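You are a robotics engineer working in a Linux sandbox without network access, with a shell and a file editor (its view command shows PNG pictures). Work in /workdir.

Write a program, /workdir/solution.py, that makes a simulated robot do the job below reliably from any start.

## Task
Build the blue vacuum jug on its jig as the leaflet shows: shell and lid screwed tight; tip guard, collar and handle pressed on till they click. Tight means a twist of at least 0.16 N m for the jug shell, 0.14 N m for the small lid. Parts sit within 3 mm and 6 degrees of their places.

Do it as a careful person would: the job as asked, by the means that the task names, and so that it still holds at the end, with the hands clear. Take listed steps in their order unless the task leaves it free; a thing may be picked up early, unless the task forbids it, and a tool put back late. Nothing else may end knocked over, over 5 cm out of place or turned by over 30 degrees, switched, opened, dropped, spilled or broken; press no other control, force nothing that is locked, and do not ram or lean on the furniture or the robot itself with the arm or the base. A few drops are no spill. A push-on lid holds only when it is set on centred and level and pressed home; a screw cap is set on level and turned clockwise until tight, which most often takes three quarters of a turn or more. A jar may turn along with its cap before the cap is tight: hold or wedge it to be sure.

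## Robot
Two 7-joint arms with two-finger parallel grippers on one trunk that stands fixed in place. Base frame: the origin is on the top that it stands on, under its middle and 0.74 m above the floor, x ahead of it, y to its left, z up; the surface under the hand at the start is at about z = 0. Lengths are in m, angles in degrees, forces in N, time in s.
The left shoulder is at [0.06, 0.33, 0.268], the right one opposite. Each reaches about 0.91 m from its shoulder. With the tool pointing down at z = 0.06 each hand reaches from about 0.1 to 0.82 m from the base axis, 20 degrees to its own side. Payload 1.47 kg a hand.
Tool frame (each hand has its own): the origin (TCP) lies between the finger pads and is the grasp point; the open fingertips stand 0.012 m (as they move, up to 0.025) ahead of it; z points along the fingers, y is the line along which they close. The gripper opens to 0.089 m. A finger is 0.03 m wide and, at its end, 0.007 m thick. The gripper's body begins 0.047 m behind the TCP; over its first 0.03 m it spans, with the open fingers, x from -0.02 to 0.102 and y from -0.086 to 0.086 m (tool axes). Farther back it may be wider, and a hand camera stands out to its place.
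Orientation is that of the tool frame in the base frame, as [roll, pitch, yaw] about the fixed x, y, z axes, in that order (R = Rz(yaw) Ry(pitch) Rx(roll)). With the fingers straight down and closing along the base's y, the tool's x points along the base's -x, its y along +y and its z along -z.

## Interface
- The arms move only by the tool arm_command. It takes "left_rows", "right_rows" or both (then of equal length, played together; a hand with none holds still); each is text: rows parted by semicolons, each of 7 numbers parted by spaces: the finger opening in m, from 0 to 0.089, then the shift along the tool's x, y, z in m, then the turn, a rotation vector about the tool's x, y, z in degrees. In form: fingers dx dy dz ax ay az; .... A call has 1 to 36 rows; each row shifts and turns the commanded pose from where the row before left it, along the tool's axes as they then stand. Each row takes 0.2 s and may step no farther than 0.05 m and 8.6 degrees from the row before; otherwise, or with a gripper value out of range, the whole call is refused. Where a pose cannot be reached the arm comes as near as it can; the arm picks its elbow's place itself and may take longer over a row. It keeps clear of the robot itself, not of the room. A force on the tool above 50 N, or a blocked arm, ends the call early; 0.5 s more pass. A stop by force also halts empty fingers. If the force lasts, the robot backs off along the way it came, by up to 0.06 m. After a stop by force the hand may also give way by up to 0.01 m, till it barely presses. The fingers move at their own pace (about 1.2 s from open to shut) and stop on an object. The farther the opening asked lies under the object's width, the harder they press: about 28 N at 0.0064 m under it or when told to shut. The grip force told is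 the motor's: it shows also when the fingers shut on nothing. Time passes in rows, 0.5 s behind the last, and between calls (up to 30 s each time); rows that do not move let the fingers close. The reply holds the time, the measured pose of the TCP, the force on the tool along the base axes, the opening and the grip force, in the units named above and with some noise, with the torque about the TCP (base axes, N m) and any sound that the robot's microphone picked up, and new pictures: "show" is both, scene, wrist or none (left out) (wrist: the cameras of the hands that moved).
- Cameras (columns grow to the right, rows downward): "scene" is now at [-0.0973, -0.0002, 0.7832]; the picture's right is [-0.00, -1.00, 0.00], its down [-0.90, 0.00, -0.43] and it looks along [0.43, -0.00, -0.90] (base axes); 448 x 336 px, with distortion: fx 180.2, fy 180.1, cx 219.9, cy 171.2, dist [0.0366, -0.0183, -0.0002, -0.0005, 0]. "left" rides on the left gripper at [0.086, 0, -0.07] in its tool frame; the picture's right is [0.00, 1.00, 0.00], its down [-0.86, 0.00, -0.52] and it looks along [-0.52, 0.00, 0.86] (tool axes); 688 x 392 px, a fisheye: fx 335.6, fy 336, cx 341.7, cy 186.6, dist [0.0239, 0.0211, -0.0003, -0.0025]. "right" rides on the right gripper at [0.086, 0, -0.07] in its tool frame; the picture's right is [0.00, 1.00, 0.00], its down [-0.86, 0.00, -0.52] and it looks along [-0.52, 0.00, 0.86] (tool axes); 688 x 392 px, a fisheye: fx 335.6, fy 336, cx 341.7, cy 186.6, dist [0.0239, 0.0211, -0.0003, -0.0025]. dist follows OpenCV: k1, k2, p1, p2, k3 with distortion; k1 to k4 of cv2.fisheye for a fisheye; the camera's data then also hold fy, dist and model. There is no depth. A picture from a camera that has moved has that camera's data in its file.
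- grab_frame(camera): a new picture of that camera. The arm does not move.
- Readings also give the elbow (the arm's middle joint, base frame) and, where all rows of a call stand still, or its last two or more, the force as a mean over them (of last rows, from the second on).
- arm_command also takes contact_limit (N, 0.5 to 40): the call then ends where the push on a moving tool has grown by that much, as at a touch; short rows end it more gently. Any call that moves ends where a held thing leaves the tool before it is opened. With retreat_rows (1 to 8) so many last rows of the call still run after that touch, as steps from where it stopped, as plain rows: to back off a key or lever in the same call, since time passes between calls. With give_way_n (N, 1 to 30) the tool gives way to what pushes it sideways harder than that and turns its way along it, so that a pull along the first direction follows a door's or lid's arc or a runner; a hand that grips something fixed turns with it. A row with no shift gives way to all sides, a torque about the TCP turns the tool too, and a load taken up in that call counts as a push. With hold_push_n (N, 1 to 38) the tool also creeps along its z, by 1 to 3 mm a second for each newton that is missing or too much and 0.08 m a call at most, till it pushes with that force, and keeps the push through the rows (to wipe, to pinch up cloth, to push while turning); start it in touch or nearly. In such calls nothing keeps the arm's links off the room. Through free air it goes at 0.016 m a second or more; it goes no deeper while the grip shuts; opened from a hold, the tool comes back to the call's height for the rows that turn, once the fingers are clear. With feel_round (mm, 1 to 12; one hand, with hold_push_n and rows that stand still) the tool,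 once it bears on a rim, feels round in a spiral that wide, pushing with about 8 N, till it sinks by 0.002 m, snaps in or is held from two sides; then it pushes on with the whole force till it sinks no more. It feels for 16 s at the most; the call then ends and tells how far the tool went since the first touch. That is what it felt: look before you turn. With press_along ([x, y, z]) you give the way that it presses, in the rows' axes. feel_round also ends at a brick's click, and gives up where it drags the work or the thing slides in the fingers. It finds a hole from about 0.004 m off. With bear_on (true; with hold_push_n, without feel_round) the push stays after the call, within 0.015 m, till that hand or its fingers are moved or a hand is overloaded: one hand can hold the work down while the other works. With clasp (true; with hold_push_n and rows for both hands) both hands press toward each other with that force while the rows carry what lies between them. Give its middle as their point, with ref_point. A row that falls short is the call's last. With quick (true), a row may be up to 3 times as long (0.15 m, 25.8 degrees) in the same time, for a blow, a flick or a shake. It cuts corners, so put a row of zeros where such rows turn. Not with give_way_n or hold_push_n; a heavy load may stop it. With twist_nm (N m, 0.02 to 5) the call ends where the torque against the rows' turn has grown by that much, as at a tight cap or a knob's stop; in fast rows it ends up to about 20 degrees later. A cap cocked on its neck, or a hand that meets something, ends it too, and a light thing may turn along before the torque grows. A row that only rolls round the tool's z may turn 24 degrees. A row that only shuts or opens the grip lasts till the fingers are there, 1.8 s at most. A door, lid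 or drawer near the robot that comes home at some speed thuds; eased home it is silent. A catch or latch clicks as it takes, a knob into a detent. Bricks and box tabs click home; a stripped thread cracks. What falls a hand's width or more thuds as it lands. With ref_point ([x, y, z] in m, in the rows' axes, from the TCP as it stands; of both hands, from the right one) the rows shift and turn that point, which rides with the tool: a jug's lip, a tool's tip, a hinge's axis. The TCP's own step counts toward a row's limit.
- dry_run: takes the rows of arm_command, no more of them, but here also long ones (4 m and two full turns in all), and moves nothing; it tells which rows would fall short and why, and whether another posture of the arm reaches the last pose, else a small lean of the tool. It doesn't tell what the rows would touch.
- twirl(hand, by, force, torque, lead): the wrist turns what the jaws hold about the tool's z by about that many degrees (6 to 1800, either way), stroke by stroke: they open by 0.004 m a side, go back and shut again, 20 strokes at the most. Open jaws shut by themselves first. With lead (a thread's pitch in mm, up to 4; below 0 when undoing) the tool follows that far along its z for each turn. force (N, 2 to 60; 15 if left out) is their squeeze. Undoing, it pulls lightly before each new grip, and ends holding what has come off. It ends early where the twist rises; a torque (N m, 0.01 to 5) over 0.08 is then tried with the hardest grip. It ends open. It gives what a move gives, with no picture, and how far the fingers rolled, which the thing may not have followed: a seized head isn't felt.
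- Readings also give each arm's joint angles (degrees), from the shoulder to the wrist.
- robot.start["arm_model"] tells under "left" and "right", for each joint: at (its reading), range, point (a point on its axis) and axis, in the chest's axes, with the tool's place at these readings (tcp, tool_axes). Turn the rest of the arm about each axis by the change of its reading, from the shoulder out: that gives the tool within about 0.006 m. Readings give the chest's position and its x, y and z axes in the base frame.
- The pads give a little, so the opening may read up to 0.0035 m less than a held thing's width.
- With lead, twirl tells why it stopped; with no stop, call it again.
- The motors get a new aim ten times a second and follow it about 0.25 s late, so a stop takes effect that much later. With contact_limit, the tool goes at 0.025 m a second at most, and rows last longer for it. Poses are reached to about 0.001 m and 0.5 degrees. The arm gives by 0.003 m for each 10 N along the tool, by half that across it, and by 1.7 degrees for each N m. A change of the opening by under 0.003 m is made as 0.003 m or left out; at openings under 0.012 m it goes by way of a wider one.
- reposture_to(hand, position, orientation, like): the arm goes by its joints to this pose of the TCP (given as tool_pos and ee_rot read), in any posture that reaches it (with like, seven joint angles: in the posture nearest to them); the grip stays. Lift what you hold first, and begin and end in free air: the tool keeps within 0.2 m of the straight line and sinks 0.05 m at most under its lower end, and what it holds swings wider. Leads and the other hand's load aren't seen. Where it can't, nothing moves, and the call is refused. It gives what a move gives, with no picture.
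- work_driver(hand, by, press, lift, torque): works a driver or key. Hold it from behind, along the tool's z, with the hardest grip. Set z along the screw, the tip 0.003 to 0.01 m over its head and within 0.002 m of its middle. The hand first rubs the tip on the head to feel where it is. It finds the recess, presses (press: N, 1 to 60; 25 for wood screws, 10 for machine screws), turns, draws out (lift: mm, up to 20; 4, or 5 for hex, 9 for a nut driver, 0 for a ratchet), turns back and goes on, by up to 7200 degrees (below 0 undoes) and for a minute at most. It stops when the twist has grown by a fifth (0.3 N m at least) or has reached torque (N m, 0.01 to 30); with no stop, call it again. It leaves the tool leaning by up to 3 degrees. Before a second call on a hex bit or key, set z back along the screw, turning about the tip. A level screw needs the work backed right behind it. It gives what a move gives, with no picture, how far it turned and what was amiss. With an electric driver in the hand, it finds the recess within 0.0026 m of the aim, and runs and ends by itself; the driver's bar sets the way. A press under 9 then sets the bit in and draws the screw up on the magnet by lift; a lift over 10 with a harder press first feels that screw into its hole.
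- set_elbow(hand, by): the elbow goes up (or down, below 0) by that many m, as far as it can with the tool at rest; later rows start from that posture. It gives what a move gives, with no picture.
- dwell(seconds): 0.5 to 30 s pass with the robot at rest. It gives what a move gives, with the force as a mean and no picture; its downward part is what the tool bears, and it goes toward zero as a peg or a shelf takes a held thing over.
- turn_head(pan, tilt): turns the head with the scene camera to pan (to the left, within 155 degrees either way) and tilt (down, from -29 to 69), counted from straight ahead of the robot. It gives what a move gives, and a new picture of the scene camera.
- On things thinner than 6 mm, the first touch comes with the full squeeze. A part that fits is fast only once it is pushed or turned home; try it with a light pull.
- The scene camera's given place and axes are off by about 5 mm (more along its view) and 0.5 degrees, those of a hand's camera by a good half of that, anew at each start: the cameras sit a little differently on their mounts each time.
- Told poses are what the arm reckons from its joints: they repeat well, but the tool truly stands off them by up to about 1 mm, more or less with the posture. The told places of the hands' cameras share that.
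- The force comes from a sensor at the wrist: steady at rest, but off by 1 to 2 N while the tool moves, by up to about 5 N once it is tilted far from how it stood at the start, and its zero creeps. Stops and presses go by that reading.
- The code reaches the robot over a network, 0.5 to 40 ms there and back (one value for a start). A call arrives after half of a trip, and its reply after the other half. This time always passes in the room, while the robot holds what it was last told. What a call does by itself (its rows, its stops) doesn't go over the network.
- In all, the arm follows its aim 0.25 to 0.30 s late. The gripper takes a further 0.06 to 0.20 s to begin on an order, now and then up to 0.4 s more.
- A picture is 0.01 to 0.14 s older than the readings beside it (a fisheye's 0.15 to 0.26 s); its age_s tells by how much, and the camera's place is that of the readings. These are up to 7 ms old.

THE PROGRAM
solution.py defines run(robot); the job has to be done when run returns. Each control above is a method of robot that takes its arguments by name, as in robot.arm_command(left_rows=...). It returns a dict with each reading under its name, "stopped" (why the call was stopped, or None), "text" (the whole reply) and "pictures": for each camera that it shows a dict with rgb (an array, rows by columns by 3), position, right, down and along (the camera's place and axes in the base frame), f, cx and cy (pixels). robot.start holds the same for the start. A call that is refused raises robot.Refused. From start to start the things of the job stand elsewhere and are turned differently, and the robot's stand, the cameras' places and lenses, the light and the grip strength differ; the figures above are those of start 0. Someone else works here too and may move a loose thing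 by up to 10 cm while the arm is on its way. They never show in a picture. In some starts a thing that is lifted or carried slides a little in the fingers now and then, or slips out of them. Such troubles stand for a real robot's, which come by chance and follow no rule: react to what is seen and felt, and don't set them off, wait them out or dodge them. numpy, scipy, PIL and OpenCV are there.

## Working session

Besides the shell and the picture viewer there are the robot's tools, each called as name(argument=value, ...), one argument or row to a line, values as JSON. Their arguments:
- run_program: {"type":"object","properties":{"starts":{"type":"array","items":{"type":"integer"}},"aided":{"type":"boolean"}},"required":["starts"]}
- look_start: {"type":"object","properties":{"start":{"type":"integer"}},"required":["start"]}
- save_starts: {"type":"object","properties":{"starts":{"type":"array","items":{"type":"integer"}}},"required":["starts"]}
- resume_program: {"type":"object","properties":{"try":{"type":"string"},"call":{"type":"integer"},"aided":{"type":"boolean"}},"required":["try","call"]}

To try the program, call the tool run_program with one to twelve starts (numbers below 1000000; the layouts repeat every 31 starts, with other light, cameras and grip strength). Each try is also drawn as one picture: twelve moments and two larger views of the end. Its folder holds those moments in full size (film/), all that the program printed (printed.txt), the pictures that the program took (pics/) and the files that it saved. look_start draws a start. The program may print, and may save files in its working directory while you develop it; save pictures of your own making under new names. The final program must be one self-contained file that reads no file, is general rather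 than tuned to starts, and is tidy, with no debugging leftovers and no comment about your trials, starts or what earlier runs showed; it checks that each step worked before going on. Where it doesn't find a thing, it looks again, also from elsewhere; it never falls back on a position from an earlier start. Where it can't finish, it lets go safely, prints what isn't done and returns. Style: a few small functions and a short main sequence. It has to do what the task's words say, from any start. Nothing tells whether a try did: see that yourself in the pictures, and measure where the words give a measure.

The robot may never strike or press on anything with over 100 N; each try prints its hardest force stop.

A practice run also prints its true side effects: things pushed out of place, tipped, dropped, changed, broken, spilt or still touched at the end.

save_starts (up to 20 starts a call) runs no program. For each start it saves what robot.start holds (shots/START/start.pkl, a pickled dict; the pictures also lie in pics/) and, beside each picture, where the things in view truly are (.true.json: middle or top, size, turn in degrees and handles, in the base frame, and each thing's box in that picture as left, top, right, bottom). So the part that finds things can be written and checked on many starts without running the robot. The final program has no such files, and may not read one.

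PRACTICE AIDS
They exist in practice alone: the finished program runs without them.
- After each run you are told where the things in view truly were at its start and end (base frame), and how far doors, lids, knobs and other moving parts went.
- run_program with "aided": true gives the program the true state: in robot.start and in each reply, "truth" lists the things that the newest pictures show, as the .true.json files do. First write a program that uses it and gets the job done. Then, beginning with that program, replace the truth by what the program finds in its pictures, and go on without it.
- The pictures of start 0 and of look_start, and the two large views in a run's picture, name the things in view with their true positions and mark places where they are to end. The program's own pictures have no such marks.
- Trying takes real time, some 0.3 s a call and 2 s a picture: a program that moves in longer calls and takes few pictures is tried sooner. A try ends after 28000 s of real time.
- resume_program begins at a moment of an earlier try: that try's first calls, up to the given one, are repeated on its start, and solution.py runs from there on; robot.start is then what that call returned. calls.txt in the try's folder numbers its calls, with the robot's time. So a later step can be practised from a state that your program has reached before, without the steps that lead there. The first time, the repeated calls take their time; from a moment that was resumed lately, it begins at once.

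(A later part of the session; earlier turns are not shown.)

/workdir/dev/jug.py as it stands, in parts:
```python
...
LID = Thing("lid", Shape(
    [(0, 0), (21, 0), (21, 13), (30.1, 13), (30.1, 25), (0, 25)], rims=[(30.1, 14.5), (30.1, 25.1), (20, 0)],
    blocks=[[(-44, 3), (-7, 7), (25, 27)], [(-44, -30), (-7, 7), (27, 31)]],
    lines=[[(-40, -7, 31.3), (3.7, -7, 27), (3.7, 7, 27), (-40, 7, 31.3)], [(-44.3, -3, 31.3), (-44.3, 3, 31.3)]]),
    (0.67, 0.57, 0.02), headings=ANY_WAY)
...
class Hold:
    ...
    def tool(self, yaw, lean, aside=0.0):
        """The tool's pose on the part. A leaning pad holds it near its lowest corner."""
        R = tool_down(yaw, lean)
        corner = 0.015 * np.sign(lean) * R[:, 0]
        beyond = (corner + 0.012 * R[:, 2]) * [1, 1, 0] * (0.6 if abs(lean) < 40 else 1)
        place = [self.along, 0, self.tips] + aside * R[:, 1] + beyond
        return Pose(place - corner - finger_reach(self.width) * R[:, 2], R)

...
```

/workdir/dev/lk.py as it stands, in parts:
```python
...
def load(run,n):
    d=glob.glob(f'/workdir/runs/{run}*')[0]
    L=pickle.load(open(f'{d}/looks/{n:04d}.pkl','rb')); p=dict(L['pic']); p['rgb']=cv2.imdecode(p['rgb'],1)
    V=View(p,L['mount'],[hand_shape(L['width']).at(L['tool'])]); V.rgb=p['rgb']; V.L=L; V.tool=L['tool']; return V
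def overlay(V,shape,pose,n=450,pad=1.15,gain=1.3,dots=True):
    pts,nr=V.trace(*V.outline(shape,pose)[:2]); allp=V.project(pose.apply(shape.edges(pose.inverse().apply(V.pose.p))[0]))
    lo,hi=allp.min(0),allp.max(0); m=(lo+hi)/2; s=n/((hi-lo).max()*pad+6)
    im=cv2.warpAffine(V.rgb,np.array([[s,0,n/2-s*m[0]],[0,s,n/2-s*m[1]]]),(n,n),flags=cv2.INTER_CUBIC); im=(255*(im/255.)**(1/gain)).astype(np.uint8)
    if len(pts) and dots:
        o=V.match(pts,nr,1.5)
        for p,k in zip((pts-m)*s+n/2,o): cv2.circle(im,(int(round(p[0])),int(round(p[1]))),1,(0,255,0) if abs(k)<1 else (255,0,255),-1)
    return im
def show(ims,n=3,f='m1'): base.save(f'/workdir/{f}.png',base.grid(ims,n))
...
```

```bash
cd /workdir && cat src/7_work.py; cat dev/harness.py; cat dev/wrapper.py; cat dev/res.sh; cat dev/hunt.py
```

```text
# ---------------------------------------------------------------- handling

def close_look(cell, arm, part, reach, spins=None):
    """Bring the part's pose up to date from a picture, if it is in sight; tells whether it may still be there."""
    view = arm.look(cell.blinds(part))
    if math.isnan(view.agreement(part.shape, cell.where[part])):
        return True
    pose = view.locate(part, cell.where[part], reach, spins)
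    if part is LINER and pose.tilt < 45:
        pose = view.fit(part.shape, pose, np.array([MM, MM, 2 * MM, 1, 1, 0]))
    if not view.agreement(part.shape, pose) > 0.8 * part.least(pose):
        return False
    on_bench = part is not LINER and abs(pose.p[2]) < 0.003
    cell.where[part] = Pose(pose.p * [1, 1, 0], pose.R) if on_bench else pose
    return True


def take(cell, choices):
    """Go to a part by the first of the plans that works, and lift it. Returns the arm, or None if the part has moved."""
    for arm, load, q in choices:
        arm.fingers(load.hold.opening)
        if arm.travel(q, cell.solids()):
            break
        cell.park(arm)
    else:
        return None
    part, grip, cell.in_work = load.part, load.pose.inverse(), load.part
    planned = cell.where[part] @ grip
    if not close_look(cell, arm, part, 0.010, NEARLY if part is HANDLE else None):
        cell.search([part])
        return None
    tool = cell.where[part] @ grip
    if norm(tool.p - planned.p) > 0.012 or (planned.inverse() @ tool).angle > 12:
        cell.park(arm)
        return None
    arm.move(tool.backed(0.055))
    if arm.move(tool.backed(0.003), step=0.01, contact_limit=8):
        raise Trouble("the fingers met something beside it")
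    arm.settle(tool)
    if not close_look(cell, arm, part, 0.003, [0]):
        raise Trouble("it is not between the fingers")
    arm.settle(cell.where[part] @ grip)
    arm.grasp(load, cell.pick_out(part))
    arm.load.sighting = Sighting(arm.look(cell.blinds(part)), part.shape, arm.load_pose)
    arm.rise(0.016, step=0.004)
    arm.rise(0.044, step=0.011)
    arm.check_grip()
    return arm


def refit_load(arm, view):
    """See how far the part has slid down or swung between the pads since it was taken; tells whether it is seen."""
    edges, tool = arm.load.sighting, arm.pose
    pads = tool.backed(0.006 - finger_reach(arm.width))
    swung = [pads @ Pose(R=turn("y", angle)) @ pads.inverse() @ arm.load_pose for angle in range(-24, 25)]
    drops = np.array([drop * MM / 2 * down for drop in range(-4, 25) for down in (tool.R[:, 2], -UP)])
    play = np.array([0.3 * MM, 0.3 * MM, MM, 0.1, 0.1, 0.1])
    poses = [arm.load_pose, view.fit(edges, arm.load_pose, play, pads),
             view.fit(edges, view.slide(edges, swung, drops), play + [0, 0, 0, 0, 1, 0], pads)]
    shares = np.nan_to_num([view.agreement(edges, pose, 0.1) for pose in poses])
    if max(shares) > 0.35:
        arm.load.pose = tool.inverse() @ poses[np.argmax(shares > max(shares) - 0.12)]
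    return max(shares) > 0.35


def aim(arm, pose):
    """The tool's pose that brings the part in the hand to that pose."""
    return pose @ arm.load.pose.inverse()


def let_go(arm):
    if arm.load:
        arm.release()
    arm.withdraw()


def put_down(cell, arm, spots):
    part = arm.load.part
    way = arm.go(putting(spots, arm.load), {LINER: [CUP], HANDLE: [STAND]}.get(part, []))
    if not way:
        raise Trouble("there is no way to a free place")
    spot = way[1] @ arm.load.pose
    true = refit_load(arm, arm.look()) and (spot.inverse() @ arm.load_pose).angle < 8
    arm.settle(aim(arm, Pose(spot.p + 0.04 * UP, (spot if true else arm.load_pose).R)), arm.load.pose.p)
    arm.rise(-0.025, step=0.01, contact_limit=6)
    height = (lower_in if part is HANDLE and true else lower)(arm, spot, 0.003 if true else 0.02)
    let_go(arm)
    cell.where[part] = spot
    if not true or height > 0.005:
        raise Trouble("it was set down askew")
    cell.in_work = None


def restage(cell, step):
    """Move a part to a better place on the bench; tells whether there was a way to."""
    choices, spots = restage_plans(cell, step)
    arm = choices and take(cell, choices)
    if arm:
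        print(f"moving the {step.part.name} to a free place")
        put_down(cell, arm, spots)
        cell.park(arm)
    return bool(choices)


def line_up(cell, arm, step, seat):
    """The seat, corrected by where a picture shows the part that it is on."""
    view = arm.look()
    if not refit_load(arm, view) or (Pose(R=seat.R.T) @ arm.load_pose).angle > 10:
        raise Trouble("it does not sit in the fingers as it did")
    view.blinds += [step.part.solid(arm.load_pose), *cell.blinds(step.base)]
    known = cell.where[step.base]
    seen = view.fit(step.base.shape, view.locate(step.base, known, 0.003, [0]),
                    np.array([MM, MM, 0, 0, 0, 0]))
    if not view.agreement(step.base.shape, seen, 0.15) > 0.8 * step.base.plain:
        seen = known
    top = step.base.shape.height * UP
    return Pose([*(seen.apply(top) + step.beside * cell.where[JIG].R[:, 1])[:2], seat.p[2]], seat.R)


def put_on(cell, arm, step):
    way = arm.go(seating(cell, step, arm.load), [JIG, *cell.built])
    if not way:
        raise Trouble("there is no way to the jig")
    seat = (way[1] @ arm.load.pose).shifted((step.home - step.touch) * UP)
    arm.check_grip()
    for height in [step.clear + 0.015] + [step.touch + 0.012] * (step.part is SHELL):
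        if arm.move(aim(arm, seat.shifted((height - step.home) * UP)), step=0.01, contact_limit=6):
            raise Trouble("it meets something on its way down")
        seat = line_up(cell, arm, step, seat)
        arm.settle(aim(arm, seat.shifted((height - step.home - 0.008) * UP)), arm.load.pose.p)
    cell.heard = ""
    for action in step.actions:
        action(arm, step, seat)
    let_go(arm)
    cell.where[step.part] = seat
    return seat


def inspect(cell, arm, step, seat):
    """Check by a picture that the part sits where it should."""
    part, view = step.part, arm.look(cell.blinds(step.part))
    keyed = len(part.headings) > 1
    pose = view.locate(part, seat, 0.003, part.headings if part is LID else NEARLY if keyed else [0])
    pose = view.fit(part.shape, pose, np.array([MM, MM, MM, 1, 1, 2 * keyed]))
    share = view.agreement(part.shape, pose, 0.15)
    if not share > 0.8 * part.plain:
        raise Trouble("it is not seen in its place")
    cell.where[part] = Pose([*pose.p[:2], seat.p[2]], pose.R) if part is LINER else seat
    off = seat.inverse() @ pose
    if norm(part.middle(pose) - part.middle(seat)) > 0.003 or off.tilt > 5 or abs(off.yaw) > 6:
        raise Trouble(f"it sits {norm(part.middle(pose) - part.middle(seat)) / MM:.1f} mm and {off.angle:.0f} degrees off")


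def make_room(cell, step):
    """Move the parts that would be out of reach at their turn, while they can still be reached."""
    for later in STEPS[STEPS.index(step) + 1:]:
        for _ in range(3):
            if seat_plans(cell, later, 1) or not restage(cell, later):
                break


def fetch(cell, step):
    for _ in range(6):
        choices = seat_plans(cell, step)
        arm = choices and take(cell, choices)
        if arm:
            return arm
        if not choices and not restage(cell, step):
            raise Trouble("no arm can reach it")
    raise Trouble("it does not stay where it is")


def clear_hand(cell, arm):
    """Get a hand empty and out of the way after a trouble."""
    if arm.holds():
        step = STEP_OF[arm.load.part]
        arm.rise(max(0.03, step.clear + 0.02 - arm.load_pose.p[2]), step=0.01, contact_limit=10)
        put_down(cell, arm, goals(cell, step, upright=True))
    elif arm.load:
        cell.last[arm.load.part] = arm.load_pose
    if arm.load or arm.room(arm.joints[None], cell.solids())[0] < 0.02:
        let_go(arm)
    cell.park(arm)


def tidy_up(cell):
    """Clear both hands, and find the parts whose places are in doubt."""
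    for arm in sorted(cell.arms, key=lambda arm: not arm.load):
        clear_hand(cell, arm)
    cell.pick_out(cell.in_work)
    for step in STEPS:
        if step.part not in cell.where:
            cell.search([step.part])


def install(cell, step):
    for _ in range(6):
        try:
            tidy_up(cell)
            make_room(cell, step)
            arm = fetch(cell, step)
            inspect(cell, arm, step, put_on(cell, arm, step))
            cell.built.append(step.part)
            cell.in_work = None
            return
        except Trouble as trouble:
            print(f"{(cell.in_work or step.part).name}: {trouble}")
    raise Trouble(f"the {step.part.name} does not go on")


def stand_down(cell):
    """Leave both hands empty and clear of the work."""
    for arm in sorted(cell.arms, key=lambda arm: not arm.load):
        try:
            clear_hand(cell, arm)
        except Trouble as trouble:
            print(f"the {arm.side} hand is not clear: {trouble}")


def run(robot):
    cell = Cell(robot)
    try:
        cell.get_ready()
        for step in STEPS:
            install(cell, step)
    except Trouble as trouble:
        print(f"giving up: {trouble}")
    stand_down(cell)
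    left = [step.part.name for step in STEPS if step.part not in cell.built]
    print("not done: " + ", ".join(left) if left else "the jug is built")
"""dev wrapper: logs calls, keeps pictures and states"""
import sys,os,pickle,time,traceback,functools
sys.path.insert(0,'/workdir/dev')
import jug
from jug import *
np.set_printoptions(precision=4,suppress=True,linewidth=200)
HAND=['left']; T0=time.time(); N=[0]; PICS=[]; TRUTH={}
NM={CAP:'small base cap',GUARD:'tip guard',CUSHION:'rubber cushion',LINER:'glass liner',GASKET:'neck gasket',SHELL:'jug shell',RING:'trim ring',COLLAR:'spout collar',STRAINER:'short strainer',LID:'small lid',HANDLE:'jug handle'}
ALL={t.name:t for t in [*SEARCH_ORDER,HANDLE]}
def log(*a): print(f'{N[0]:3d} {time.time()-T0:4.0f}s',*a,file=open('log.txt','a'))
TROUBLES=[]
def _print(*a):
    log('PRINT',*a); print(*a)
    if 'moving' not in a[0] and 'giving' not in a[0] and ':' in a[0]: TROUBLES.append(a[0])
    if 'not found' in a[0] or TROUBLES.count(a[0])>=3 or len(TROUBLES)>8: raise SystemError('dev abort')
jug.print=_print
def fmt(p): return 'None' if p is None else f'{(p.p*1000).round(1)} t{p.tilt:.1f} y{p.yaw:.1f}'
def vs(th,p):
    t=TRUTH.get(NM.get(th))
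    if t is None or p is None: return ''
    c=np.array(t['centre']); m=th.middle(p)
    if th is HANDLE: m=p.apply([0,0,0.0645])
    return f"| err {((m-c)*1000).round(1)} truth t{t['tilt']} y{t['yaw']}"
_call=Cell.call
def call(s,name,**kw):
    try: r=_call(s,name,**kw)
    except s.robot.Refused as e: log('   REFUSED',name,kw.get('position'),np.round(kw.get('like',0)),e); raise
    N[0]+=1
    h=HAND[0]=kw.get('hand') or ('left' if 'left_rows' in kw else 'right' if 'right_rows' in kw else HAND[0])
    extra=[l for l in r['text'].split('\n') if not l.startswith(('t:','left','right','chest','head','stops so'))]
    rows=kw.get(h+'_rows','')
    log('   .',name[:3],h[0],rows.count(';')+1,{k:v for k,v in kw.items() if not k.endswith('rows') and k not in('like','position','orientation','hand')} or '',r.get('t'),r.get(h+'_tool_pos'),r.get(h+'_ee_rot'),'q7',r[h+'_joint angles'][6],'F',r.get(h+'_force'),'M',r.get(h+'_moment'),'w',r.get(h+'_grip_width'),r.get(h+'_gripper_force'),extra or '')
    if r.get('pictures'):
        TRUTH.clear(); TRUTH.update({t['name']:t for t in r.get('truth') or []})
        p=dict(r['pictures'][h]); p['rgb']=cv2.imencode('.png',p['rgb'])[1]; a=s.arms[h=='right']
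        os.makedirs('looks',exist_ok=True)
        pickle.dump(dict(pic=p,truth=dict(TRUTH),side=h,width=a.width,tool=a.pose,mount=a.mount,where={k.name:v for k,v in s.where.items()},load=a.load and (a.load.part.name,a.load.pose,a.load.sighting),by=sys._getframe(4).f_code.co_name),open(f'looks/{N[0]:04d}.pkl','wb'))
    return r
Cell.call=call
SHARES=[]
_ag=View.agreement
def ag(s,*a,**k):
    r=_ag(s,*a,**k); SHARES.append(round(float(r),2)); return r
View.agreement=ag
def wrap_(owner,name,after):
    f=getattr(owner,name)
    @functools.wraps(f)
    def g(*a,**k):
        SHARES.clear(); t=time.time()
        try: r=f(*a,**k)
        except Trouble as e: log(name,'TROUBLE',e,SHARES[-4:]); raise
        log(name,after(r,*a,**k)); return r
    setattr(owner,name,g)
wrap_(jug,'find',lambda r,th,v,h=():f'{th.name} n={len(v)} {fmt(r)} {[(round(float(d[0]),2),round(float(d[1]),2)) for d in jug.DEBUG]}' if hasattr(jug,'DEBUG') else f'{th.name} n={len(v)} {fmt(r)}')
wrap_(jug,'calibrate',lambda r,v,j:f'n={len(v)} {fmt(r[0])} jig {fmt(r[1])} {SHARES[-4:]}')
wrap_(jug,'close_look',lambda r,c,a,p,*x:f'{p.name} {r} {SHARES} {fmt(c.where.get(p))} {vs(p,c.where.get(p))}')
_rl=jug.refit_load
def rl(arm,view):
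    b=arm.load.pose; SHARES.clear()
    try: return _rl(arm,view)
    finally:
        pt=arm.load.part; log('refit',pt.name,SHARES,'moved',((pt.middle(arm.load.pose)-pt.middle(b))*1000).round(1),Rotation.from_matrix(arm.load.pose.R@b.R.T).as_rotvec(degrees=True).round(1),vs(pt,arm.load_pose))
jug.refit_load=rl
wrap_(jug,'line_up',lambda r,c,a,s,seat:f'{SHARES[-1:]} {fmt(r)} shift {((r.p-seat.p)*1000).round(1)}')
wrap_(jug,'lower',lambda r,a,*x,**k:f'{r*1000:.1f}')
_fit=View.fit; LAST=[None]
def fit(s,*a,**k): LAST[0]=_fit(s,*a,**k); return LAST[0]
View.fit=fit
wrap_(jug,'inspect',lambda r,c,a,s,seat:f'{s.part.name} {SHARES} {fmt(seat.inverse()@LAST[0])} {vs(s.part,LAST[0])}')
wrap_(jug,'restage',lambda r,c,s:f'{s.part.name} {r} {fmt(c.where.get(s.part))}')
_take=jug.take
def take(c,ch):
    a,l,q=ch[0]; log('take',l.part.name,a.side,'lean',round(180-l.pose.tilt),q.round()); return _take(c,ch)
jug.take=take
def state(c): return dict(where={k.name:v for k,v in c.where.items()},built=[t.name for t in c.built],mounts=[a.mount for a in c.arms],n=N[0],model=c.robot.start['arm_model'],chest=c.robot.start['chest position'])
_install=jug.install
def install(c,step):
    log('=== STEP',step.part.name); pickle.dump(state(c),open(f'state_{N[0]}.pkl','wb'))
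    return _install(c,step)
jug.install=install
class RB:
    def __init__(s,robot,S): s._r=robot; s.start={**robot.start,'arm_model':S['model'],'chest position':S['chest']}
    def __getattr__(s,n): return getattr(s._r,n)
def resume(robot,path):
    S=pickle.load(open(path,'rb')); N[0]=S['n']
    def ready(c):
        c.where={ALL[k]:v for k,v in S['where'].items()}; c.built=[ALL[k] for k in S['built']]; c.missing=set()
        for a,m in zip(c.arms,S['mounts']): a.mount=m; a.opening=a.width
    Cell.get_ready=ready; inst=jug.install
    jug.install=lambda c,s: None if s.part in c.built else inst(c,s)
    go(RB(robot,S))
def go(robot):
    try: jug.run(robot)
    except Exception as e: log(traceback.format_exc()); print('EXC',repr(e)[:200])
    log('END')
import sys; sys.path.insert(0,'/workdir/dev')
import harness
def run(robot): harness.go(robot)
#!/bin/sh
# usage: res.sh run call -> writes solution.py that resumes from this state
cat > /workdir/solution.py <<F
import sys; sys.path.insert(0,'/workdir/dev')
import harness
def run(robot): harness.resume(robot,'/workdir/runs/$1/state_$2.pkl')
F
from lk import *
from harness import NM
import time
def mask(V,part,extra=()):
    W=V.L['where']; known={}
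    for name,pose in W.items():
        if name.startswith('blob'): continue
        elif ALL[name] is not part: known[ALL[name]]=pose
    known.update(extra); known.pop(part,None)
    for th,pose in known.items():
        if th.shape.height>0.05: V.claim(th.shape,pose)
        elif th is not JIG: V.discount(th.shape,pose)
    V.blinds+=[th.solid(p) for th,p in known.items()]
    for s in (.33,-.33): V.claim(COLUMN,Pose([0.06,s,0]))
    V.claim(hand_shape(V.L['width']),V.tool)
def cases():
    for run in sorted(glob.glob('/workdir/runs/*/drops.pkl')):
        d=os.path.dirname(run); D=pickle.load(open(run,'rb')); ns=sorted(int(f[:4]) for f in os.listdir(d+'/looks'))
        for e in D:
            if e['part']!='all': yield os.path.basename(d),ALL[e['part']],[n for n in ns if e['calls'][0]<n<=e['calls'][1]],e['spot']
def judge(part,views,poses):
    res=[]
    for p in poses:
        p=fit_all(part.shape,p,views)
        a=np.nanmean([V.agreement(part.shape,p,0.15) for V in views])
        l=np.mean([V.likeness(part.shape,part.middle(p)[None],p.R[None],0.8*MM)[0] for V in views])
        res.append((round(float(l),2),round(float(a),2),p))
    return sorted(res,key=lambda r:-r[0])
if __name__=='__main__':
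    ims=[]; C=list(cases()); found={}
    for i in eval(sys.argv[1]):
        run,part,ns,spot=C[i]; views=[load(run,n) for n in ns]; t0=time.time()
        for V in views: mask(V,part,found.setdefault(run,{}))
        res=judge(part,views,hunt(part,views,spot*[1,1,0]-[.16,.16,0],spot*[1,1,0]+[.16,.16,.03])); l,a,pose=res[0]
        if a>0.4: found[run][part]=pose
        t=views[0].L['truth'].get(NM[part])
        print(i,run[-3:],part.name,[r[:2] for r in res[:4]],part.middle(pose).round(3),round(pose.tilt),t and (t['centre'],t['tilt']),round(time.time()-t0),flush=True)
        im=overlay(views[1],part.shape,pose,n=240,pad=1.8); cv2.putText(im,f'{i} {part.name} {a:.2f}',(2,12),0,.45,(255,255,0),1); ims.append(im)
    show(ims,6); pickle.dump({r:{k.name:v for k,v in f.items()} for r,f in found.items()},open('/tmp/found.pkl','wb'))
```

```bash
cd /workdir && grep -H "inspect" runs/05[78]_*/log.txt | grep -i -E "lid|TROUBLE" | cut -c1-220; cat dev/drops.py | head -60; cat dev/lk.py; cat dev/st.py; cat dev/sub.py; cat dev/lg.sh
```

```text
runs/057_start113/log.txt:525 1121s inspect lid [0.8] [-0.1 -0.3 -0.2] t1.1 y-1.6 | err [-0.1 -7.8 -0.2] truth t0 y-92.0
runs/058_start125/log.txt:642 1521s inspect lid [0.8] [ 0.2 -0.3 -0.4] t0.3 y4.6 | err [ 1.  -7.5 -0.4] truth t0 y-85.0
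runs/058_start126/log.txt:593 1438s inspect lid [0.82] [ 0.8  0.4 -0.1] t0.1 y2.1 | err [-0.2 -7.9 -0.1] truth t0 y-88.0
runs/058_start128/log.txt:325  684s inspect TROUBLE it sits 3.9 mm and 3 degrees off [0.58]
runs/058_start130/log.txt:580 1498s inspect TROUBLE it sits 0.8 mm and 7 degrees off [0.87]
"""dataset: parts let go in mid air, then seen from four sides"""
import sys; sys.path.insert(0,'/workdir/dev')
import harness
from harness import *
import jug
def true_of(c,part):
    for name in ('scene',):
        r=c.robot.grab_frame(camera='scene')
        for t in r.get('truth') or []:
            if t['name']==NM[part]: return t
def go(robot):
    c=Cell(robot); c.get_ready(); rng=np.random.default_rng(int(abs(c.where[CAP].p[0])*1e7)); out=[]
    order=[STEP_OF[p] for p in (STRAINER,GUARD,COLLAR,LID,HANDLE,RING,CUSHION,GASKET,CAP,LINER,SHELL)]
    for step in order:
        part=step.part
        try:
            arm=None
            for _ in range(3):
                ch=plans(c,step.hold.loads(part,step.hold.leans),lambda l:[[Pose([0.33,0,0.3],tool_down(y))] for y in (0,60,-60)])
                arm=ch and jug.take(c,ch)
                if arm or not ch: break
            if not arm: log('skip',part.name); continue
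            u=rng.random(); jig=c.where[JIG].p
            if u<0.3: goal=jig+[*rng.uniform(-.07,.07,2),0]
            elif u<0.45:
                th=[t for t in c.where if t in (CUP,CAP,LID,COLLAR,CUSHION)]; goal=c.where[th[rng.integers(len(th))]].p+[*rng.uniform(-.03,.03,2),0]
            else:
                P=list(itertools.islice(free_places(c,part),8)); goal=P[rng.integers(len(P))]
            h=rng.uniform(.06,.22) if part not in (LINER,SHELL) else rng.uniform(.05,.15)
            v=turn('z',rng.uniform(0,360))@[rng.uniform(.01,.04),0,0]; w=rng.uniform(-4,4,3)
            ways=[]
            for up in (0,.05,.1):
              for y in range(0,360,45):
                T=Pose(goal*[1,1,0]+(h+up)*UP,turn('z',y)@turn('y',rng.uniform(-12,12))@arm.load_pose.R)@arm.load.pose.inverse()
                ways.append([T.shifted(-3*v),T,T.shifted(2*v)])
              if arm.go(ways): break
            else: log('no way',part.name)
            poses=[nudged(arm.aimed,np.append(v*k,w*k)) for k in range(1,6)]
            steps=[a.inverse()@b for a,b in zip([arm.aimed,*poses],poses)]; op=min(OPEN,arm.load.hold.width+0.02)
            rows=[(arm.opening if k<1 else op,*s.p,*Rotation.from_matrix(s.R).as_rotvec(degrees=True)) for k,s in enumerate(steps)]
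            c.call('arm_command',**{arm.side+'_rows':'; '.join(' '.join(f'{x:.6f}' for x in r) for r in rows)})
            lost=arm.load_pose; arm.opening=op; arm.load=None; c.call('dwell',seconds=2); arm.aimed=arm.pose
            arm.rise(max(0.02,0.24-arm.pose.p[2])); c.park(arm); c.missing={part}
            t=true_of(c,part); at=np.array(t['centre']) if t else lost.p*[1,1,0]
            log('DROP',part.name,'from',lost.p.round(3),'->',t and (t['centre'],t['tilt']))
            print(part.name,round(h,2),t and (t['centre'][2],t['tilt'],round(norm((at-lost.p)[:2]),2)))
            if at[2]<-0.05: c.missing=set(); continue
            spot=at*[1,1,0]+[*rng.uniform(-.05,.05,2),0.01]; n0=N[0]
            c.look_around(spot,0.25); n1=N[0]
            out.append(dict(part=part.name,spot=spot,calls=(n0,n1),lost=lost)); pickle.dump(out,open('drops.pkl','wb'))
            t=TRUTH.get(NM[part]) or t
            c.missing=set()
            if t:
                s=max(t['size'])/2/MM; top=t['foot_top_z'][1]/MM
                blob=Thing('blob '+part.name,Shape([(0,0),(s+5,0),(s+5,top+3),(0,top+3)],rims=[(s,top)]),(0,0,0)); c.where[blob]=Pose(np.array(t['centre'])*[1,1,0])
            for a in c.arms: c.park(a)
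        except Trouble as e:
            log('TROUBLE',part.name,e); c.missing=set()
            for a in c.arms:
                a.load=None; a.fingers(OPEN); a.rise(max(0.02,0.24-a.pose.p[2])); c.park(a)
"""view the looks saved by the harness"""
import sys,pickle,glob,os
sys.path.insert(0,'/workdir/dev')
import jug
from jug import *
import base
np.set_printoptions(precision=4,suppress=True,linewidth=170)
ALL={t.name:t for t in [*SEARCH_ORDER,HANDLE]}
def load(run,n):
    d=glob.glob(f'/workdir/runs/{run}*')[0]
    L=pickle.load(open(f'{d}/looks/{n:04d}.pkl','rb')); p=dict(L['pic']); p['rgb']=cv2.imdecode(p['rgb'],1)
    V=View(p,L['mount'],[hand_shape(L['width']).at(L['tool'])]); V.rgb=p['rgb']; V.L=L; V.tool=L['tool']; return V
def overlay(V,shape,pose,n=450,pad=1.15,gain=1.3,dots=True):
    pts,nr=V.trace(*V.outline(shape,pose)[:2]); allp=V.project(pose.apply(shape.edges(pose.inverse().apply(V.pose.p))[0]))
    lo,hi=allp.min(0),allp.max(0); m=(lo+hi)/2; s=n/((hi-lo).max()*pad+6)
    im=cv2.warpAffine(V.rgb,np.array([[s,0,n/2-s*m[0]],[0,s,n/2-s*m[1]]]),(n,n),flags=cv2.INTER_CUBIC); im=(255*(im/255.)**(1/gain)).astype(np.uint8)
    if len(pts) and dots:
        o=V.match(pts,nr,1.5)
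        for p,k in zip((pts-m)*s+n/2,o): cv2.circle(im,(int(round(p[0])),int(round(p[1]))),1,(0,255,0) if abs(k)<1 else (255,0,255),-1)
    return im
def show(ims,n=3,f='m1'): base.save(f'/workdir/{f}.png',base.grid(ims,n))
def tpose(V,name,th):
    t=V.L['truth'][name]; return Pose(np.array(t['centre'])-th.shape.height/2*UP)
"""rebuild a Cell from a harness state"""
from lk import *
class FR:
    class Refused(Exception): pass
    def __init__(s,S): s.start={**pickle.load(open('/workdir/shots/0/start.pkl','rb')),'arm_model':S['model'],'chest position':S['chest']}
def setq(a,q,w=None):
    a.cell.readings[a.side+'_joint angles']=list(q); p,R=(x[0] for x in a.chain.forward(np.array([q],float))[:2])
    a.cell.readings[a.side+'_tool_pos']=p; a.cell.readings[a.side+'_ee_rot']=Rotation.from_matrix(R).as_euler('xyz',degrees=True); a.aimed=a.pose
    if w: a.cell.readings[a.side+'_grip_width']=w
def cellof(run,n):
    S=pickle.load(open(glob.glob(f'/workdir/runs/{run}*')[0]+f'/state_{n}.pkl','rb'))
    c=Cell(FR(S)); c.where={ALL[k]:v for k,v in S['where'].items()}; c.built=[ALL[k] for k in S['built']]; c.missing=set()
    for a,m in zip(c.arms,S['mounts']):
        a.mount=m; setq(a,a.chain.solve([Pose([0.33,0.36*a.outward,0.36],tool_down(0))],POSTURES[:1],50)[0][0])
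    return c
def P(p,r): return Pose(p,turn('xyz',r))
def sub(f,a,b):
    f=f if '/' in f else [p for p in __import__('glob').glob('/workdir/src/'+f+'*')][0]
    s=open(f).read(); assert s.count(a)==1,(f,a,s.count(a)); open(f,'w').write(s.replace(a,b))
#!/bin/sh
# usage: lg.sh run [from-step-pattern]  -> non-call lines of the log
f=$(ls -d /workdir/runs/$1*|head -1)/log.txt
grep -v "^ *[0-9]* *[0-9]*s  *\. " $f | grep -v "s find \|^    \|^  File\|calibrate" | cut -c1-${2:-200}
```

```bash
cd /workdir && for r in 058_start130 058_start125; do awk '/=== STEP lid/{f=1} f' runs/$r/log.txt | grep -v " rep " | cut -c1-260 | tail -42 | grep -E "close_look|refit|line_up|lower|twist_nm|inspect|hold_push_n': 5" | cut -c1-250; echo; done
```

```text
606 1350s refit lid [0.75, 0.76, 0.76] moved [ 0.  0. -0.] [-0. -0. -0.] | err [-0.1 -7.1 -1. ] truth t0 y-89.0
606 1350s line_up [0.63] [280.3 109.7 172.3] t0.0 y-90.1 shift [ 0.1 -0.2  0. ]
609 1358s lower -0.3
610 1382s    . arm r 20 {'hold_push_n': 5, 'twist_nm': 0.1} 948.3 [0.2801, 0.11, 0.2126] [179.9, -0.2, -46.1] q7 110.2 F [-0.7, -1.7, 3.5] M [-0.03, 0.06, 0.04] w 0.0593 17.2 
617 1439s    . arm r 30 {'hold_push_n': 5, 'twist_nm': 0.1} 965.9 [0.28, 0.1102, 0.2103] [-180.0, -0.1, -45.4] q7 109.7 F [-0.6, -0.9, 5.9] M [-0.15, 0.13, 0.03] w 0.0593 17.1 
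625 1473s    . arm r 30 {'hold_push_n': 5, 'twist_nm': 0.1} 979.3 [0.2811, 0.1101, 0.2095] [-179.8, 0.0, 87.9] q7 -23.4 F [0.0, -0.9, -0.3] M [0.04, 0.03, -0.03] w 0.0593 16.7 ['stopped in row 9 (right hand): the torque grew by the amount asked; the 
626 1476s    . arm r 1 {'hold_push_n': 5} 980.1 [0.2808, 0.1106, 0.2095] [-179.9, 0.0, 86.2] q7 -21.5 F [-0.9, -1.7, 3.3] M [-0.06, 0.06, 0.13] w 0.0593 16.6 
627 1479s    . arm r 1 {'hold_push_n': 5} 980.8 [0.2806, 0.1107, 0.2094] [-179.9, 0.0, 84.2] q7 -19.5 F [-0.8, -2.6, 5.1] M [-0.06, 0.1, 0.15] w 0.0593 16.5 
628 1482s    . arm r 1 {'hold_push_n': 5} 981.5 [0.2805, 0.1103, 0.2093] [-179.9, -0.1, 82.4] q7 -17.7 F [-0.6, -1.8, 4.7] M [-0.01, 0.13, 0.17] w 0.0593 16.5 
629 1485s    . arm r 1 {'hold_push_n': 5} 982.3 [0.2806, 0.1107, 0.2094] [-179.9, 0.0, 80.3] q7 -15.6 F [-0.9, -2.8, 5.3] M [-0.07, 0.11, 0.19] w 0.0593 16.3 
630 1488s    . arm r 1 {'hold_push_n': 5} 983.0 [0.2805, 0.1104, 0.2093] [-179.9, -0.1, 78.7] q7 -14.0 F [-0.4, -1.5, 4.7] M [-0.02, 0.15, 0.21] w 0.0593 16.2 
631 1490s    . arm r 1 {'hold_push_n': 5} 983.7 [0.2805, 0.1106, 0.2093] [-180.0, 0.0, 76.3] q7 -11.6 F [-0.7, -2.9, 5.3] M [-0.05, 0.13, 0.22] w 0.0593 16.6 
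632 1493s    . arm r 1 {'hold_push_n': 5} 984.5 [0.2805, 0.1107, 0.2093] [-180.0, 0.0, 74.7] q7 -10.0 F [-0.8, -3.3, 5.1] M [-0.01, 0.12, 0.24] w 0.0593 16.6 
633 1496s    . arm r 1 {'hold_push_n': 5} 985.2 [0.2808, 0.1105, 0.2093] [-179.9, -0.1, 72.8] q7 -8.2 F [-1.7, -2.1, 4.8] M [0.01, 0.13, 0.26] w 0.0593 17.2 
634 1499s    . arm r 1 {'hold_push_n': 5} 985.9 [0.2807, 0.1107, 0.2093] [-180.0, -0.1, 70.7] q7 -6.0 F [-1.1, -2.7, 5.0] M [-0.07, 0.07, 0.25] w 0.0593 17.0 
635 1501s    . arm r 1 {'hold_push_n': 5} 986.7 [0.2806, 0.1104, 0.2092] [-180.0, -0.2, 68.5] q7 -3.8 F [-0.5, -1.3, 4.5] M [-0.03, 0.12, 0.25] w 0.0593 16.5 
636 1504s    . arm r 1 {'hold_push_n': 5} 987.4 [0.2806, 0.1107, 0.2091] [180.0, -0.2, 66.8] q7 -2.0 F [-0.3, -2.4, 5.0] M [-0.05, 0.04, 0.49] w 0.0593 16.5 
642 1521s inspect lid [0.8] [ 0.2 -0.3 -0.4] t0.3 y4.6 | err [ 1.  -7.5 -0.4] truth t0 y-85.0
```

```bash
cd /workdir && awk '/=== STEP lid/{f=1} f' runs/058_start130/log.txt | cut -c1-230 | grep -E "close_look|refit|line_up|lower|inspect|hold_push_n': 5" | head -30; python - <<'E'
import pickle,glob
for r in ['057_start113','058_start125','058_start126','058_start130']:
    f=sorted(glob.glob(f'/workdir/runs/{r}/looks/*.pkl'))
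    import sys; sys.path.insert(0,'/workdir/dev'); import jug
    for g in f[-7:]:
        L=pickle.load(open(g,'rb')); t=L['truth']
        print(r,g[-8:-4],L['by'],{k[:6]:t[k]['yaw'] for k in t if k in('small lid','spout collar','jug handle','small base cap','jug shell')})
E
```

```text
534 1303s close_look lid True [0.25, 0.86] [ 143.8 -188.2   -0. ] t0.0 y-52.8 | err [ 5.8 -5.2 -0.3] truth t0 y-53.0
539 1310s close_look lid True [0.46, 0.76] [ 144.4 -188.9    0. ] t0.0 y-52.8 | err [ 6.4 -5.9 -0.3] truth t0 y-53.0
551 1336s refit lid [0.58, 0.65, 0.65] moved [0. 0. 0.] [-0. -0. -0.] | err [ 0.7 -7.9 -0. ] truth t0 y-84.0
551 1336s line_up [0.76] [230.3  60.1 172.3] t0.0 y-90.0 shift [0.8 0.4 0. ]
553 1343s lower 0.3
554 1376s    . arm l 30 {'hold_push_n': 5, 'twist_nm': 0.1} 907.1 [0.2311, 0.0604, 0.2125] [179.9, -0.2, -110.0] q7 -41.0 F [-1.8, 1.8, 4.2] M [-0.04, -0.08, 0.04] w 0.0589 17.2 
562 1435s    . arm l 30 {'hold_push_n': 5, 'twist_nm': 0.1} 924.5 [0.2305, 0.0599, 0.2107] [179.9, -0.2, -92.2] q7 -28.4 F [-0.2, 0.0, 0.1] M [-0.12, 0.01, -0.01] w 0.0582 16.8 ['stopped in row 29 (left hand): the torque grew by t
563 1438s    . arm l 1 {'hold_push_n': 5} 925.3 [0.2307, 0.0597, 0.2107] [179.9, -0.2, -93.9] q7 -30.0 F [-1.0, 1.3, 4.2] M [0.0, 0.01, 0.11] w 0.0582 16.7 
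564 1441s    . arm l 1 {'hold_push_n': 5} 926.0 [0.2308, 0.0595, 0.2107] [179.8, -0.1, -95.9] q7 -31.8 F [-1.5, 1.8, 4.3] M [0.01, 0.0, 0.15] w 0.0582 16.4 
565 1445s    . arm l 1 {'hold_push_n': 5} 926.8 [0.231, 0.0594, 0.2108] [179.7, -0.1, -97.8] q7 -33.6 F [-1.6, 2.9, 6.0] M [-0.01, 0.04, 0.17] w 0.0582 16.9 
566 1448s    . arm l 1 {'hold_push_n': 5} 927.6 [0.2312, 0.0591, 0.2109] [179.7, -0.1, -99.8] q7 -35.6 F [-2.4, 1.7, 6.0] M [0.15, -0.01, 0.16] w 0.0582 17.2 
567 1452s    . arm l 1 {'hold_push_n': 5} 928.5 [0.231, 0.0594, 0.2108] [179.7, -0.2, -101.7] q7 -37.3 F [-1.4, 0.9, 5.3] M [-0.03, 0.0, 0.19] w 0.0582 17.4 
568 1456s    . arm l 1 {'hold_push_n': 5} 929.3 [0.2309, 0.0594, 0.2108] [179.7, -0.2, -103.9] q7 -39.4 F [-1.7, 2.2, 4.3] M [-0.02, -0.06, 0.21] w 0.0582 17.0 
569 1459s    . arm l 1 {'hold_push_n': 5} 930.1 [0.231, 0.0592, 0.2108] [179.7, -0.2, -105.5] q7 -40.9 F [-1.6, 2.7, 6.2] M [0.05, 0.04, 0.21] w 0.0582 17.0 
570 1463s    . arm l 1 {'hold_push_n': 5} 930.8 [0.231, 0.0597, 0.2107] [179.7, -0.3, -107.9] q7 -43.1 F [-1.4, 0.4, 3.2] M [-0.02, -0.03, 0.22] w 0.0582 16.9 
571 1466s    . arm l 1 {'hold_push_n': 5} 931.6 [0.2311, 0.0595, 0.2107] [179.7, -0.3, -109.4] q7 -44.6 F [-2.4, 1.9, 6.0] M [0.1, -0.02, 0.25] w 0.0582 17.0 
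572 1469s    . arm l 1 {'hold_push_n': 5} 932.4 [0.2311, 0.0597, 0.2107] [179.7, -0.4, -111.7] q7 -46.7 F [-1.9, 1.2, 5.5] M [-0.02, 0.07, 0.25] w 0.0582 16.8 
573 1473s    . arm l 1 {'hold_push_n': 5} 933.1 [0.2309, 0.0593, 0.2107] [179.7, -0.3, -113.8] q7 -48.5 F [-2.5, 2.6, 6.2] M [0.05, 0.01, 0.26] w 0.0582 17.3 
574 1476s    . arm l 1 {'hold_push_n': 5} 933.9 [0.231, 0.0597, 0.2106] [179.7, -0.4, -115.5] q7 -50.1 F [-2.4, 1.5, 4.3] M [0.06, 0.02, 0.36] w 0.0582 16.9 
580 1498s inspect TROUBLE it sits 0.8 mm and 7 degrees off [0.87]
057_start113 0468 line_up {'small ': 55.0, 'jug sh': -132.0, 'spout ': -90.0, 'jug ha': -90.0}
057_start113 0474 inspect {'small ': 55.0, 'jug sh': -132.0, 'spout ': -90.0, 'jug ha': -90.0}
057_start113 0480 close_look {'small ': 55.0, 'jug sh': -132.0, 'spout ': -90.0, 'jug ha': -90.0}
057_start113 0484 close_look {'small ': 55.0, 'jug sh': -132.0, 'spout ': -90.0, 'jug ha': -90.0}
057_start113 0487 take {'small ': 55.0, 'jug sh': -132.0, 'spout ': -90.0, 'jug ha': -90.0}
057_start113 0495 line_up {'small ': -91.0, 'jug sh': -132.0, 'spout ': -90.0, 'jug ha': -90.0}
057_start113 0525 inspect {'small ': -92.0, 'jug sh': -133.0, 'spout ': -91.0, 'jug ha': -91.0}
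058_start125 0582 line_up {'small ': -138.0, 'jug sh': 75.0, 'spout ': -90.0, 'jug ha': -90.0}
058_start125 0588 inspect {'small ': -138.0, 'jug sh': 75.0, 'spout ': -90.0, 'jug ha': -90.0}
058_start125 0593 close_look {'small ': -138.0, 'jug sh': 75.0, 'spout ': -90.0, 'jug ha': -90.0}
058_start125 0597 close_look {'small ': -138.0, 'jug sh': 75.0, 'spout ': -90.0, 'jug ha': -90.0}
058_start125 0600 take {'small ': -138.0, 'jug sh': 75.0, 'spout ': -90.0, 'jug ha': -90.0}
058_start125 0606 line_up {'small ': -89.0, 'jug sh': 75.0, 'spout ': -90.0, 'jug ha': -90.0}
058_start125 0642 inspect {'small ': -85.0, 'jug sh': 79.0, 'spout ': -86.0, 'jug ha': -86.0}
058_start126 0531 line_up {'small ': -61.0, 'jug sh': -70.0, 'spout ': -90.0, 'jug ha': -90.0}
058_start126 0537 inspect {'small ': -61.0, 'jug sh': -70.0, 'spout ': -90.0, 'jug ha': -90.0}
058_start126 0543 close_look {'small ': -61.0, 'jug sh': -70.0, 'spout ': -90.0, 'jug ha': -90.0}
058_start126 0547 close_look {'small ': -61.0, 'jug sh': -70.0, 'spout ': -90.0, 'jug ha': -90.0}
058_start126 0550 take {'small ': -61.0, 'jug sh': -70.0, 'spout ': -90.0, 'jug ha': -90.0}
058_start126 0557 line_up {'small ': -88.0, 'jug sh': -70.0, 'spout ': -90.0, 'jug ha': -90.0}
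058_start126 0593 inspect {'small ': -88.0, 'jug sh': -69.0, 'spout ': -89.0, 'jug ha': -89.0}
058_start130 0621 overview {'small ': -83.0, 'jug sh': 121.0, 'spout ': -87.0, 'jug ha': -87.0}
058_start130 0628 overview {'small ': -83.0, 'jug sh': 121.0, 'spout ': -87.0, 'jug ha': -87.0}
058_start130 0630 overview {'small ': -83.0, 'jug sh': 121.0, 'spout ': -87.0, 'jug ha': -87.0}
058_start130 0636 overview {'small ': -83.0, 'jug sh': 121.0, 'spout ': -87.0, 'jug ha': -87.0}
058_start130 0641 overview {'small ': -83.0, 'jug sh': 121.0, 'spout ': -87.0, 'jug ha': -87.0}
058_start130 0647 overview {'small ': -83.0, 'jug sh': 121.0, 'spout ': -87.0, 'jug ha': -87.0}
058_start130 0651 overview {'small ': -83.0, 'jug sh': 121.0, 'spout ': -87.0, 'jug ha': -87.0}
```

```bash
cd /workdir && awk '/=== STEP lid/{f=1} f' runs/058_start130/log.txt | cut -c1-200 | sed -n 8,34p; cd dev; python - <<'E'
from lk import *
ims=[]
for n in (539,542,543,551):
    try: V=load('058_start130',n)
    except Exception as e: continue
    L=V.L; print(n,L['by'],L['truth']['small lid'])
    if L['load']:
        ims.append(overlay(V,LID.shape,V.tool@L['load'][1]))
show(ims,2)
E
```

```text
533 1301s    . rep l 1  871.9 [0.144, -0.1896, 0.0978] [-179.9, 0.0, 107.4] q7 -146.2 F [0.0, 0.2, -0.2] M [-0.04, 0.02, 0.0] w 0.0717 0.0 
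534 1303s    . arm l 1 {'show': 'wrist'} 872.6 [0.1439, -0.1897, 0.0978] [-179.9, 0.0, 107.4] q7 -146.2 F [0.0, 0.0, -0.2] M [-0.01, 0.02, 0.0] w 0.0717 0.1 
534 1303s close_look lid True [0.25, 0.86] [ 143.8 -188.2   -0. ] t0.0 y-52.8 | err [ 5.8 -5.2 -0.3] truth t0 y-53.0
535 1305s    . arm l 1  874.1 [0.1441, -0.1879, 0.0936] [-179.9, 0.0, 107.3] q7 -146.0 F [-0.1, 0.1, -0.3] M [-0.04, -0.01, 0.01] w 0.0717 0.1 
536 1307s    . arm l 6 {'contact_limit': 8} 876.8 [0.1444, -0.1875, 0.0407] [-179.9, 0.0, 107.4] q7 -142.7 F [0.0, 0.1, -0.2] M [-0.02, 0.02, 0.0] w 0.0717 0.0 
537 1308s    . arm l 1  877.6 [0.1446, -0.1875, 0.0376] [-179.9, 0.0, 107.4] q7 -142.4 F [-0.3, 0.7, 0.1] M [-0.12, -0.03, 0.0] w 0.0717 0.1 
538 1308s    . arm l 1  878.3 [0.1434, -0.1887, 0.0378] [-180.0, 0.0, 107.4] q7 -142.3 F [-0.2, 0.5, 0.0] M [-0.09, -0.01, 0.01] w 0.0717 0.0 
539 1310s    . arm l 1 {'show': 'wrist'} 879.1 [0.1433, -0.1887, 0.0379] [-179.9, 0.0, 107.4] q7 -142.3 F [-0.3, 0.3, 0.1] M [-0.05, -0.03, 0.01] w 0.0717 0.1 
539 1310s close_look lid True [0.46, 0.76] [ 144.4 -188.9    0. ] t0.0 y-52.8 | err [ 6.4 -5.9 -0.3] truth t0 y-53.0
540 1311s    . arm l 1  880.0 [0.1444, -0.1887, 0.0377] [-179.9, 0.0, 107.4] q7 -142.4 F [-0.2, 0.2, -0.2] M [-0.04, -0.01, 0.0] w 0.0717 0.1 
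541 1313s    . arm l 2  881.6 [0.1444, -0.1887, 0.0379] [-180.0, 0.0, 107.4] q7 -142.4 F [-0.5, 0.1, 0.4] M [-0.03, -0.07, 0.01] w 0.0592 21.3 
542 1314s    . arm l 1 {'show': 'wrist'} 882.3 [0.1444, -0.1887, 0.0379] [-180.0, 0.0, 107.4] q7 -142.4 F [-0.4, 0.4, 0.0] M [-0.07, -0.04, 0.0] w 0.0592 21.4 
543 1316s    . arm l 4  883.8 [0.1447, -0.1884, 0.0543] [-179.9, 0.0, 107.4] q7 -143.5 F [-0.4, 0.0, -0.3] M [-0.01, -0.05, 0.01] w 0.0592 20.9 
544 1318s    . arm l 4  885.1 [0.1445, -0.1888, 0.0981] [-179.9, 0.0, 107.4] q7 -146.3 F [-0.1, 0.3, -0.5] M [-0.06, 0.01, -0.01] w 0.0592 21.5 
545 1321s    . rep l 1  887.5 [0.2243, -0.1219, 0.1169] [171.6, 9.0, -174.4] q7 -80.2 F [-0.7, 0.5, -1.0] M [-0.07, -0.1, -0.03] w 0.0592 21.9 
546 1324s    . rep l 1  889.5 [0.2813, -0.0579, 0.1758] [-170.1, 13.7, -90.3] q7 -13.8 F [-0.4, 0.0, -0.9] M [0.0, -0.06, -0.01] w 0.0582 17.0 
547 1327s    . rep l 1  891.7 [0.3061, 0.004, 0.247] [-168.5, -4.7, -9.7] q7 51.7 F [-0.5, 0.1, -0.6] M [-0.03, -0.07, -0.02] w 0.0582 17.1 
548 1330s    . rep l 1  893.8 [0.3002, 0.0605, 0.3125] [-179.8, 0.1, 70.0] q7 118.1 F [-0.2, 0.1, -0.8] M [-0.03, -0.01, 0.0] w 0.0582 17.0 
549 1331s    . rep l 1  894.8 [0.2303, 0.0605, 0.2629] [-179.9, 0.0, 69.9] q7 126.2 F [-0.1, 0.2, -0.3] M [-0.04, 0.0, 0.0] w 0.0582 17.3 
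550 1333s    . arm l 3 {'contact_limit': 6} 896.4 [0.2298, 0.0602, 0.2379] [-179.9, 0.0, 69.9] q7 126.1 F [-0.3, -0.2, -0.7] M [0.02, -0.04, 0.01] w 0.0582 16.4 
551 1335s    . arm l 1 {'show': 'wrist'} 897.1 [0.2298, 0.0602, 0.2382] [-179.9, 0.0, 69.9] q7 126.1 F [-0.2, -0.1, -0.6] M [0.0, -0.02, 0.01] w 0.0582 16.9 
551 1336s refit lid [0.58, 0.65, 0.65] moved [0. 0. 0.] [-0. -0. -0.] | err [ 0.7 -7.9 -0. ] truth t0 y-84.0
551 1336s line_up [0.76] [230.3  60.1 172.3] t0.0 y-90.0 shift [0.8 0.4 0. ]
552 1337s    . arm l 1  898.5 [0.231, 0.0605, 0.23] [-179.9, 0.0, 69.9] q7 125.9 F [-0.6, 0.1, 0.0] M [-0.02, -0.08, 0.01] w 0.0582 16.8 
553 1343s    . arm l 7 {'contact_limit': 4} 900.5 [0.2309, 0.0599, 0.2145] [-179.8, 0.0, 69.9] q7 125.8 F [-0.9, 0.5, 0.4] M [-0.06, 0.06, 0.01] w 0.0589 16.8 ["stopped in row 7 (left hand): the force
553 1343s lower 0.3
554 1376s    . arm l 30 {'hold_push_n': 5, 'twist_nm': 0.1} 907.1 [0.2311, 0.0604, 0.2125] [179.9, -0.2, -110.0] q7 -41.0 F [-1.8, 1.8, 4.2] M [-0.04, -0.08, 0.04] w 0.0589 17.2 
539 close_look {'name': 'small lid', 'centre': [0.138, -0.183, 0.016], 'size': [0.073, 0.059, 0.032], 'yaw': -53.0, 'tilt': 0, 'foot_top_z': [0.0, 0.032]}
542 take {'name': 'small lid', 'centre': [0.139, -0.183, 0.016], 'size': [0.073, 0.059, 0.032], 'yaw': -52.0, 'tilt': 0, 'foot_top_z': [0.0, 0.032]}
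551 line_up {'name': 'small lid', 'centre': [0.229, 0.068, 0.216], 'size': [0.073, 0.059, 0.032], 'yaw': -84.0, 'tilt': 0, 'foot_top_z': [0.2, 0.232]}
```

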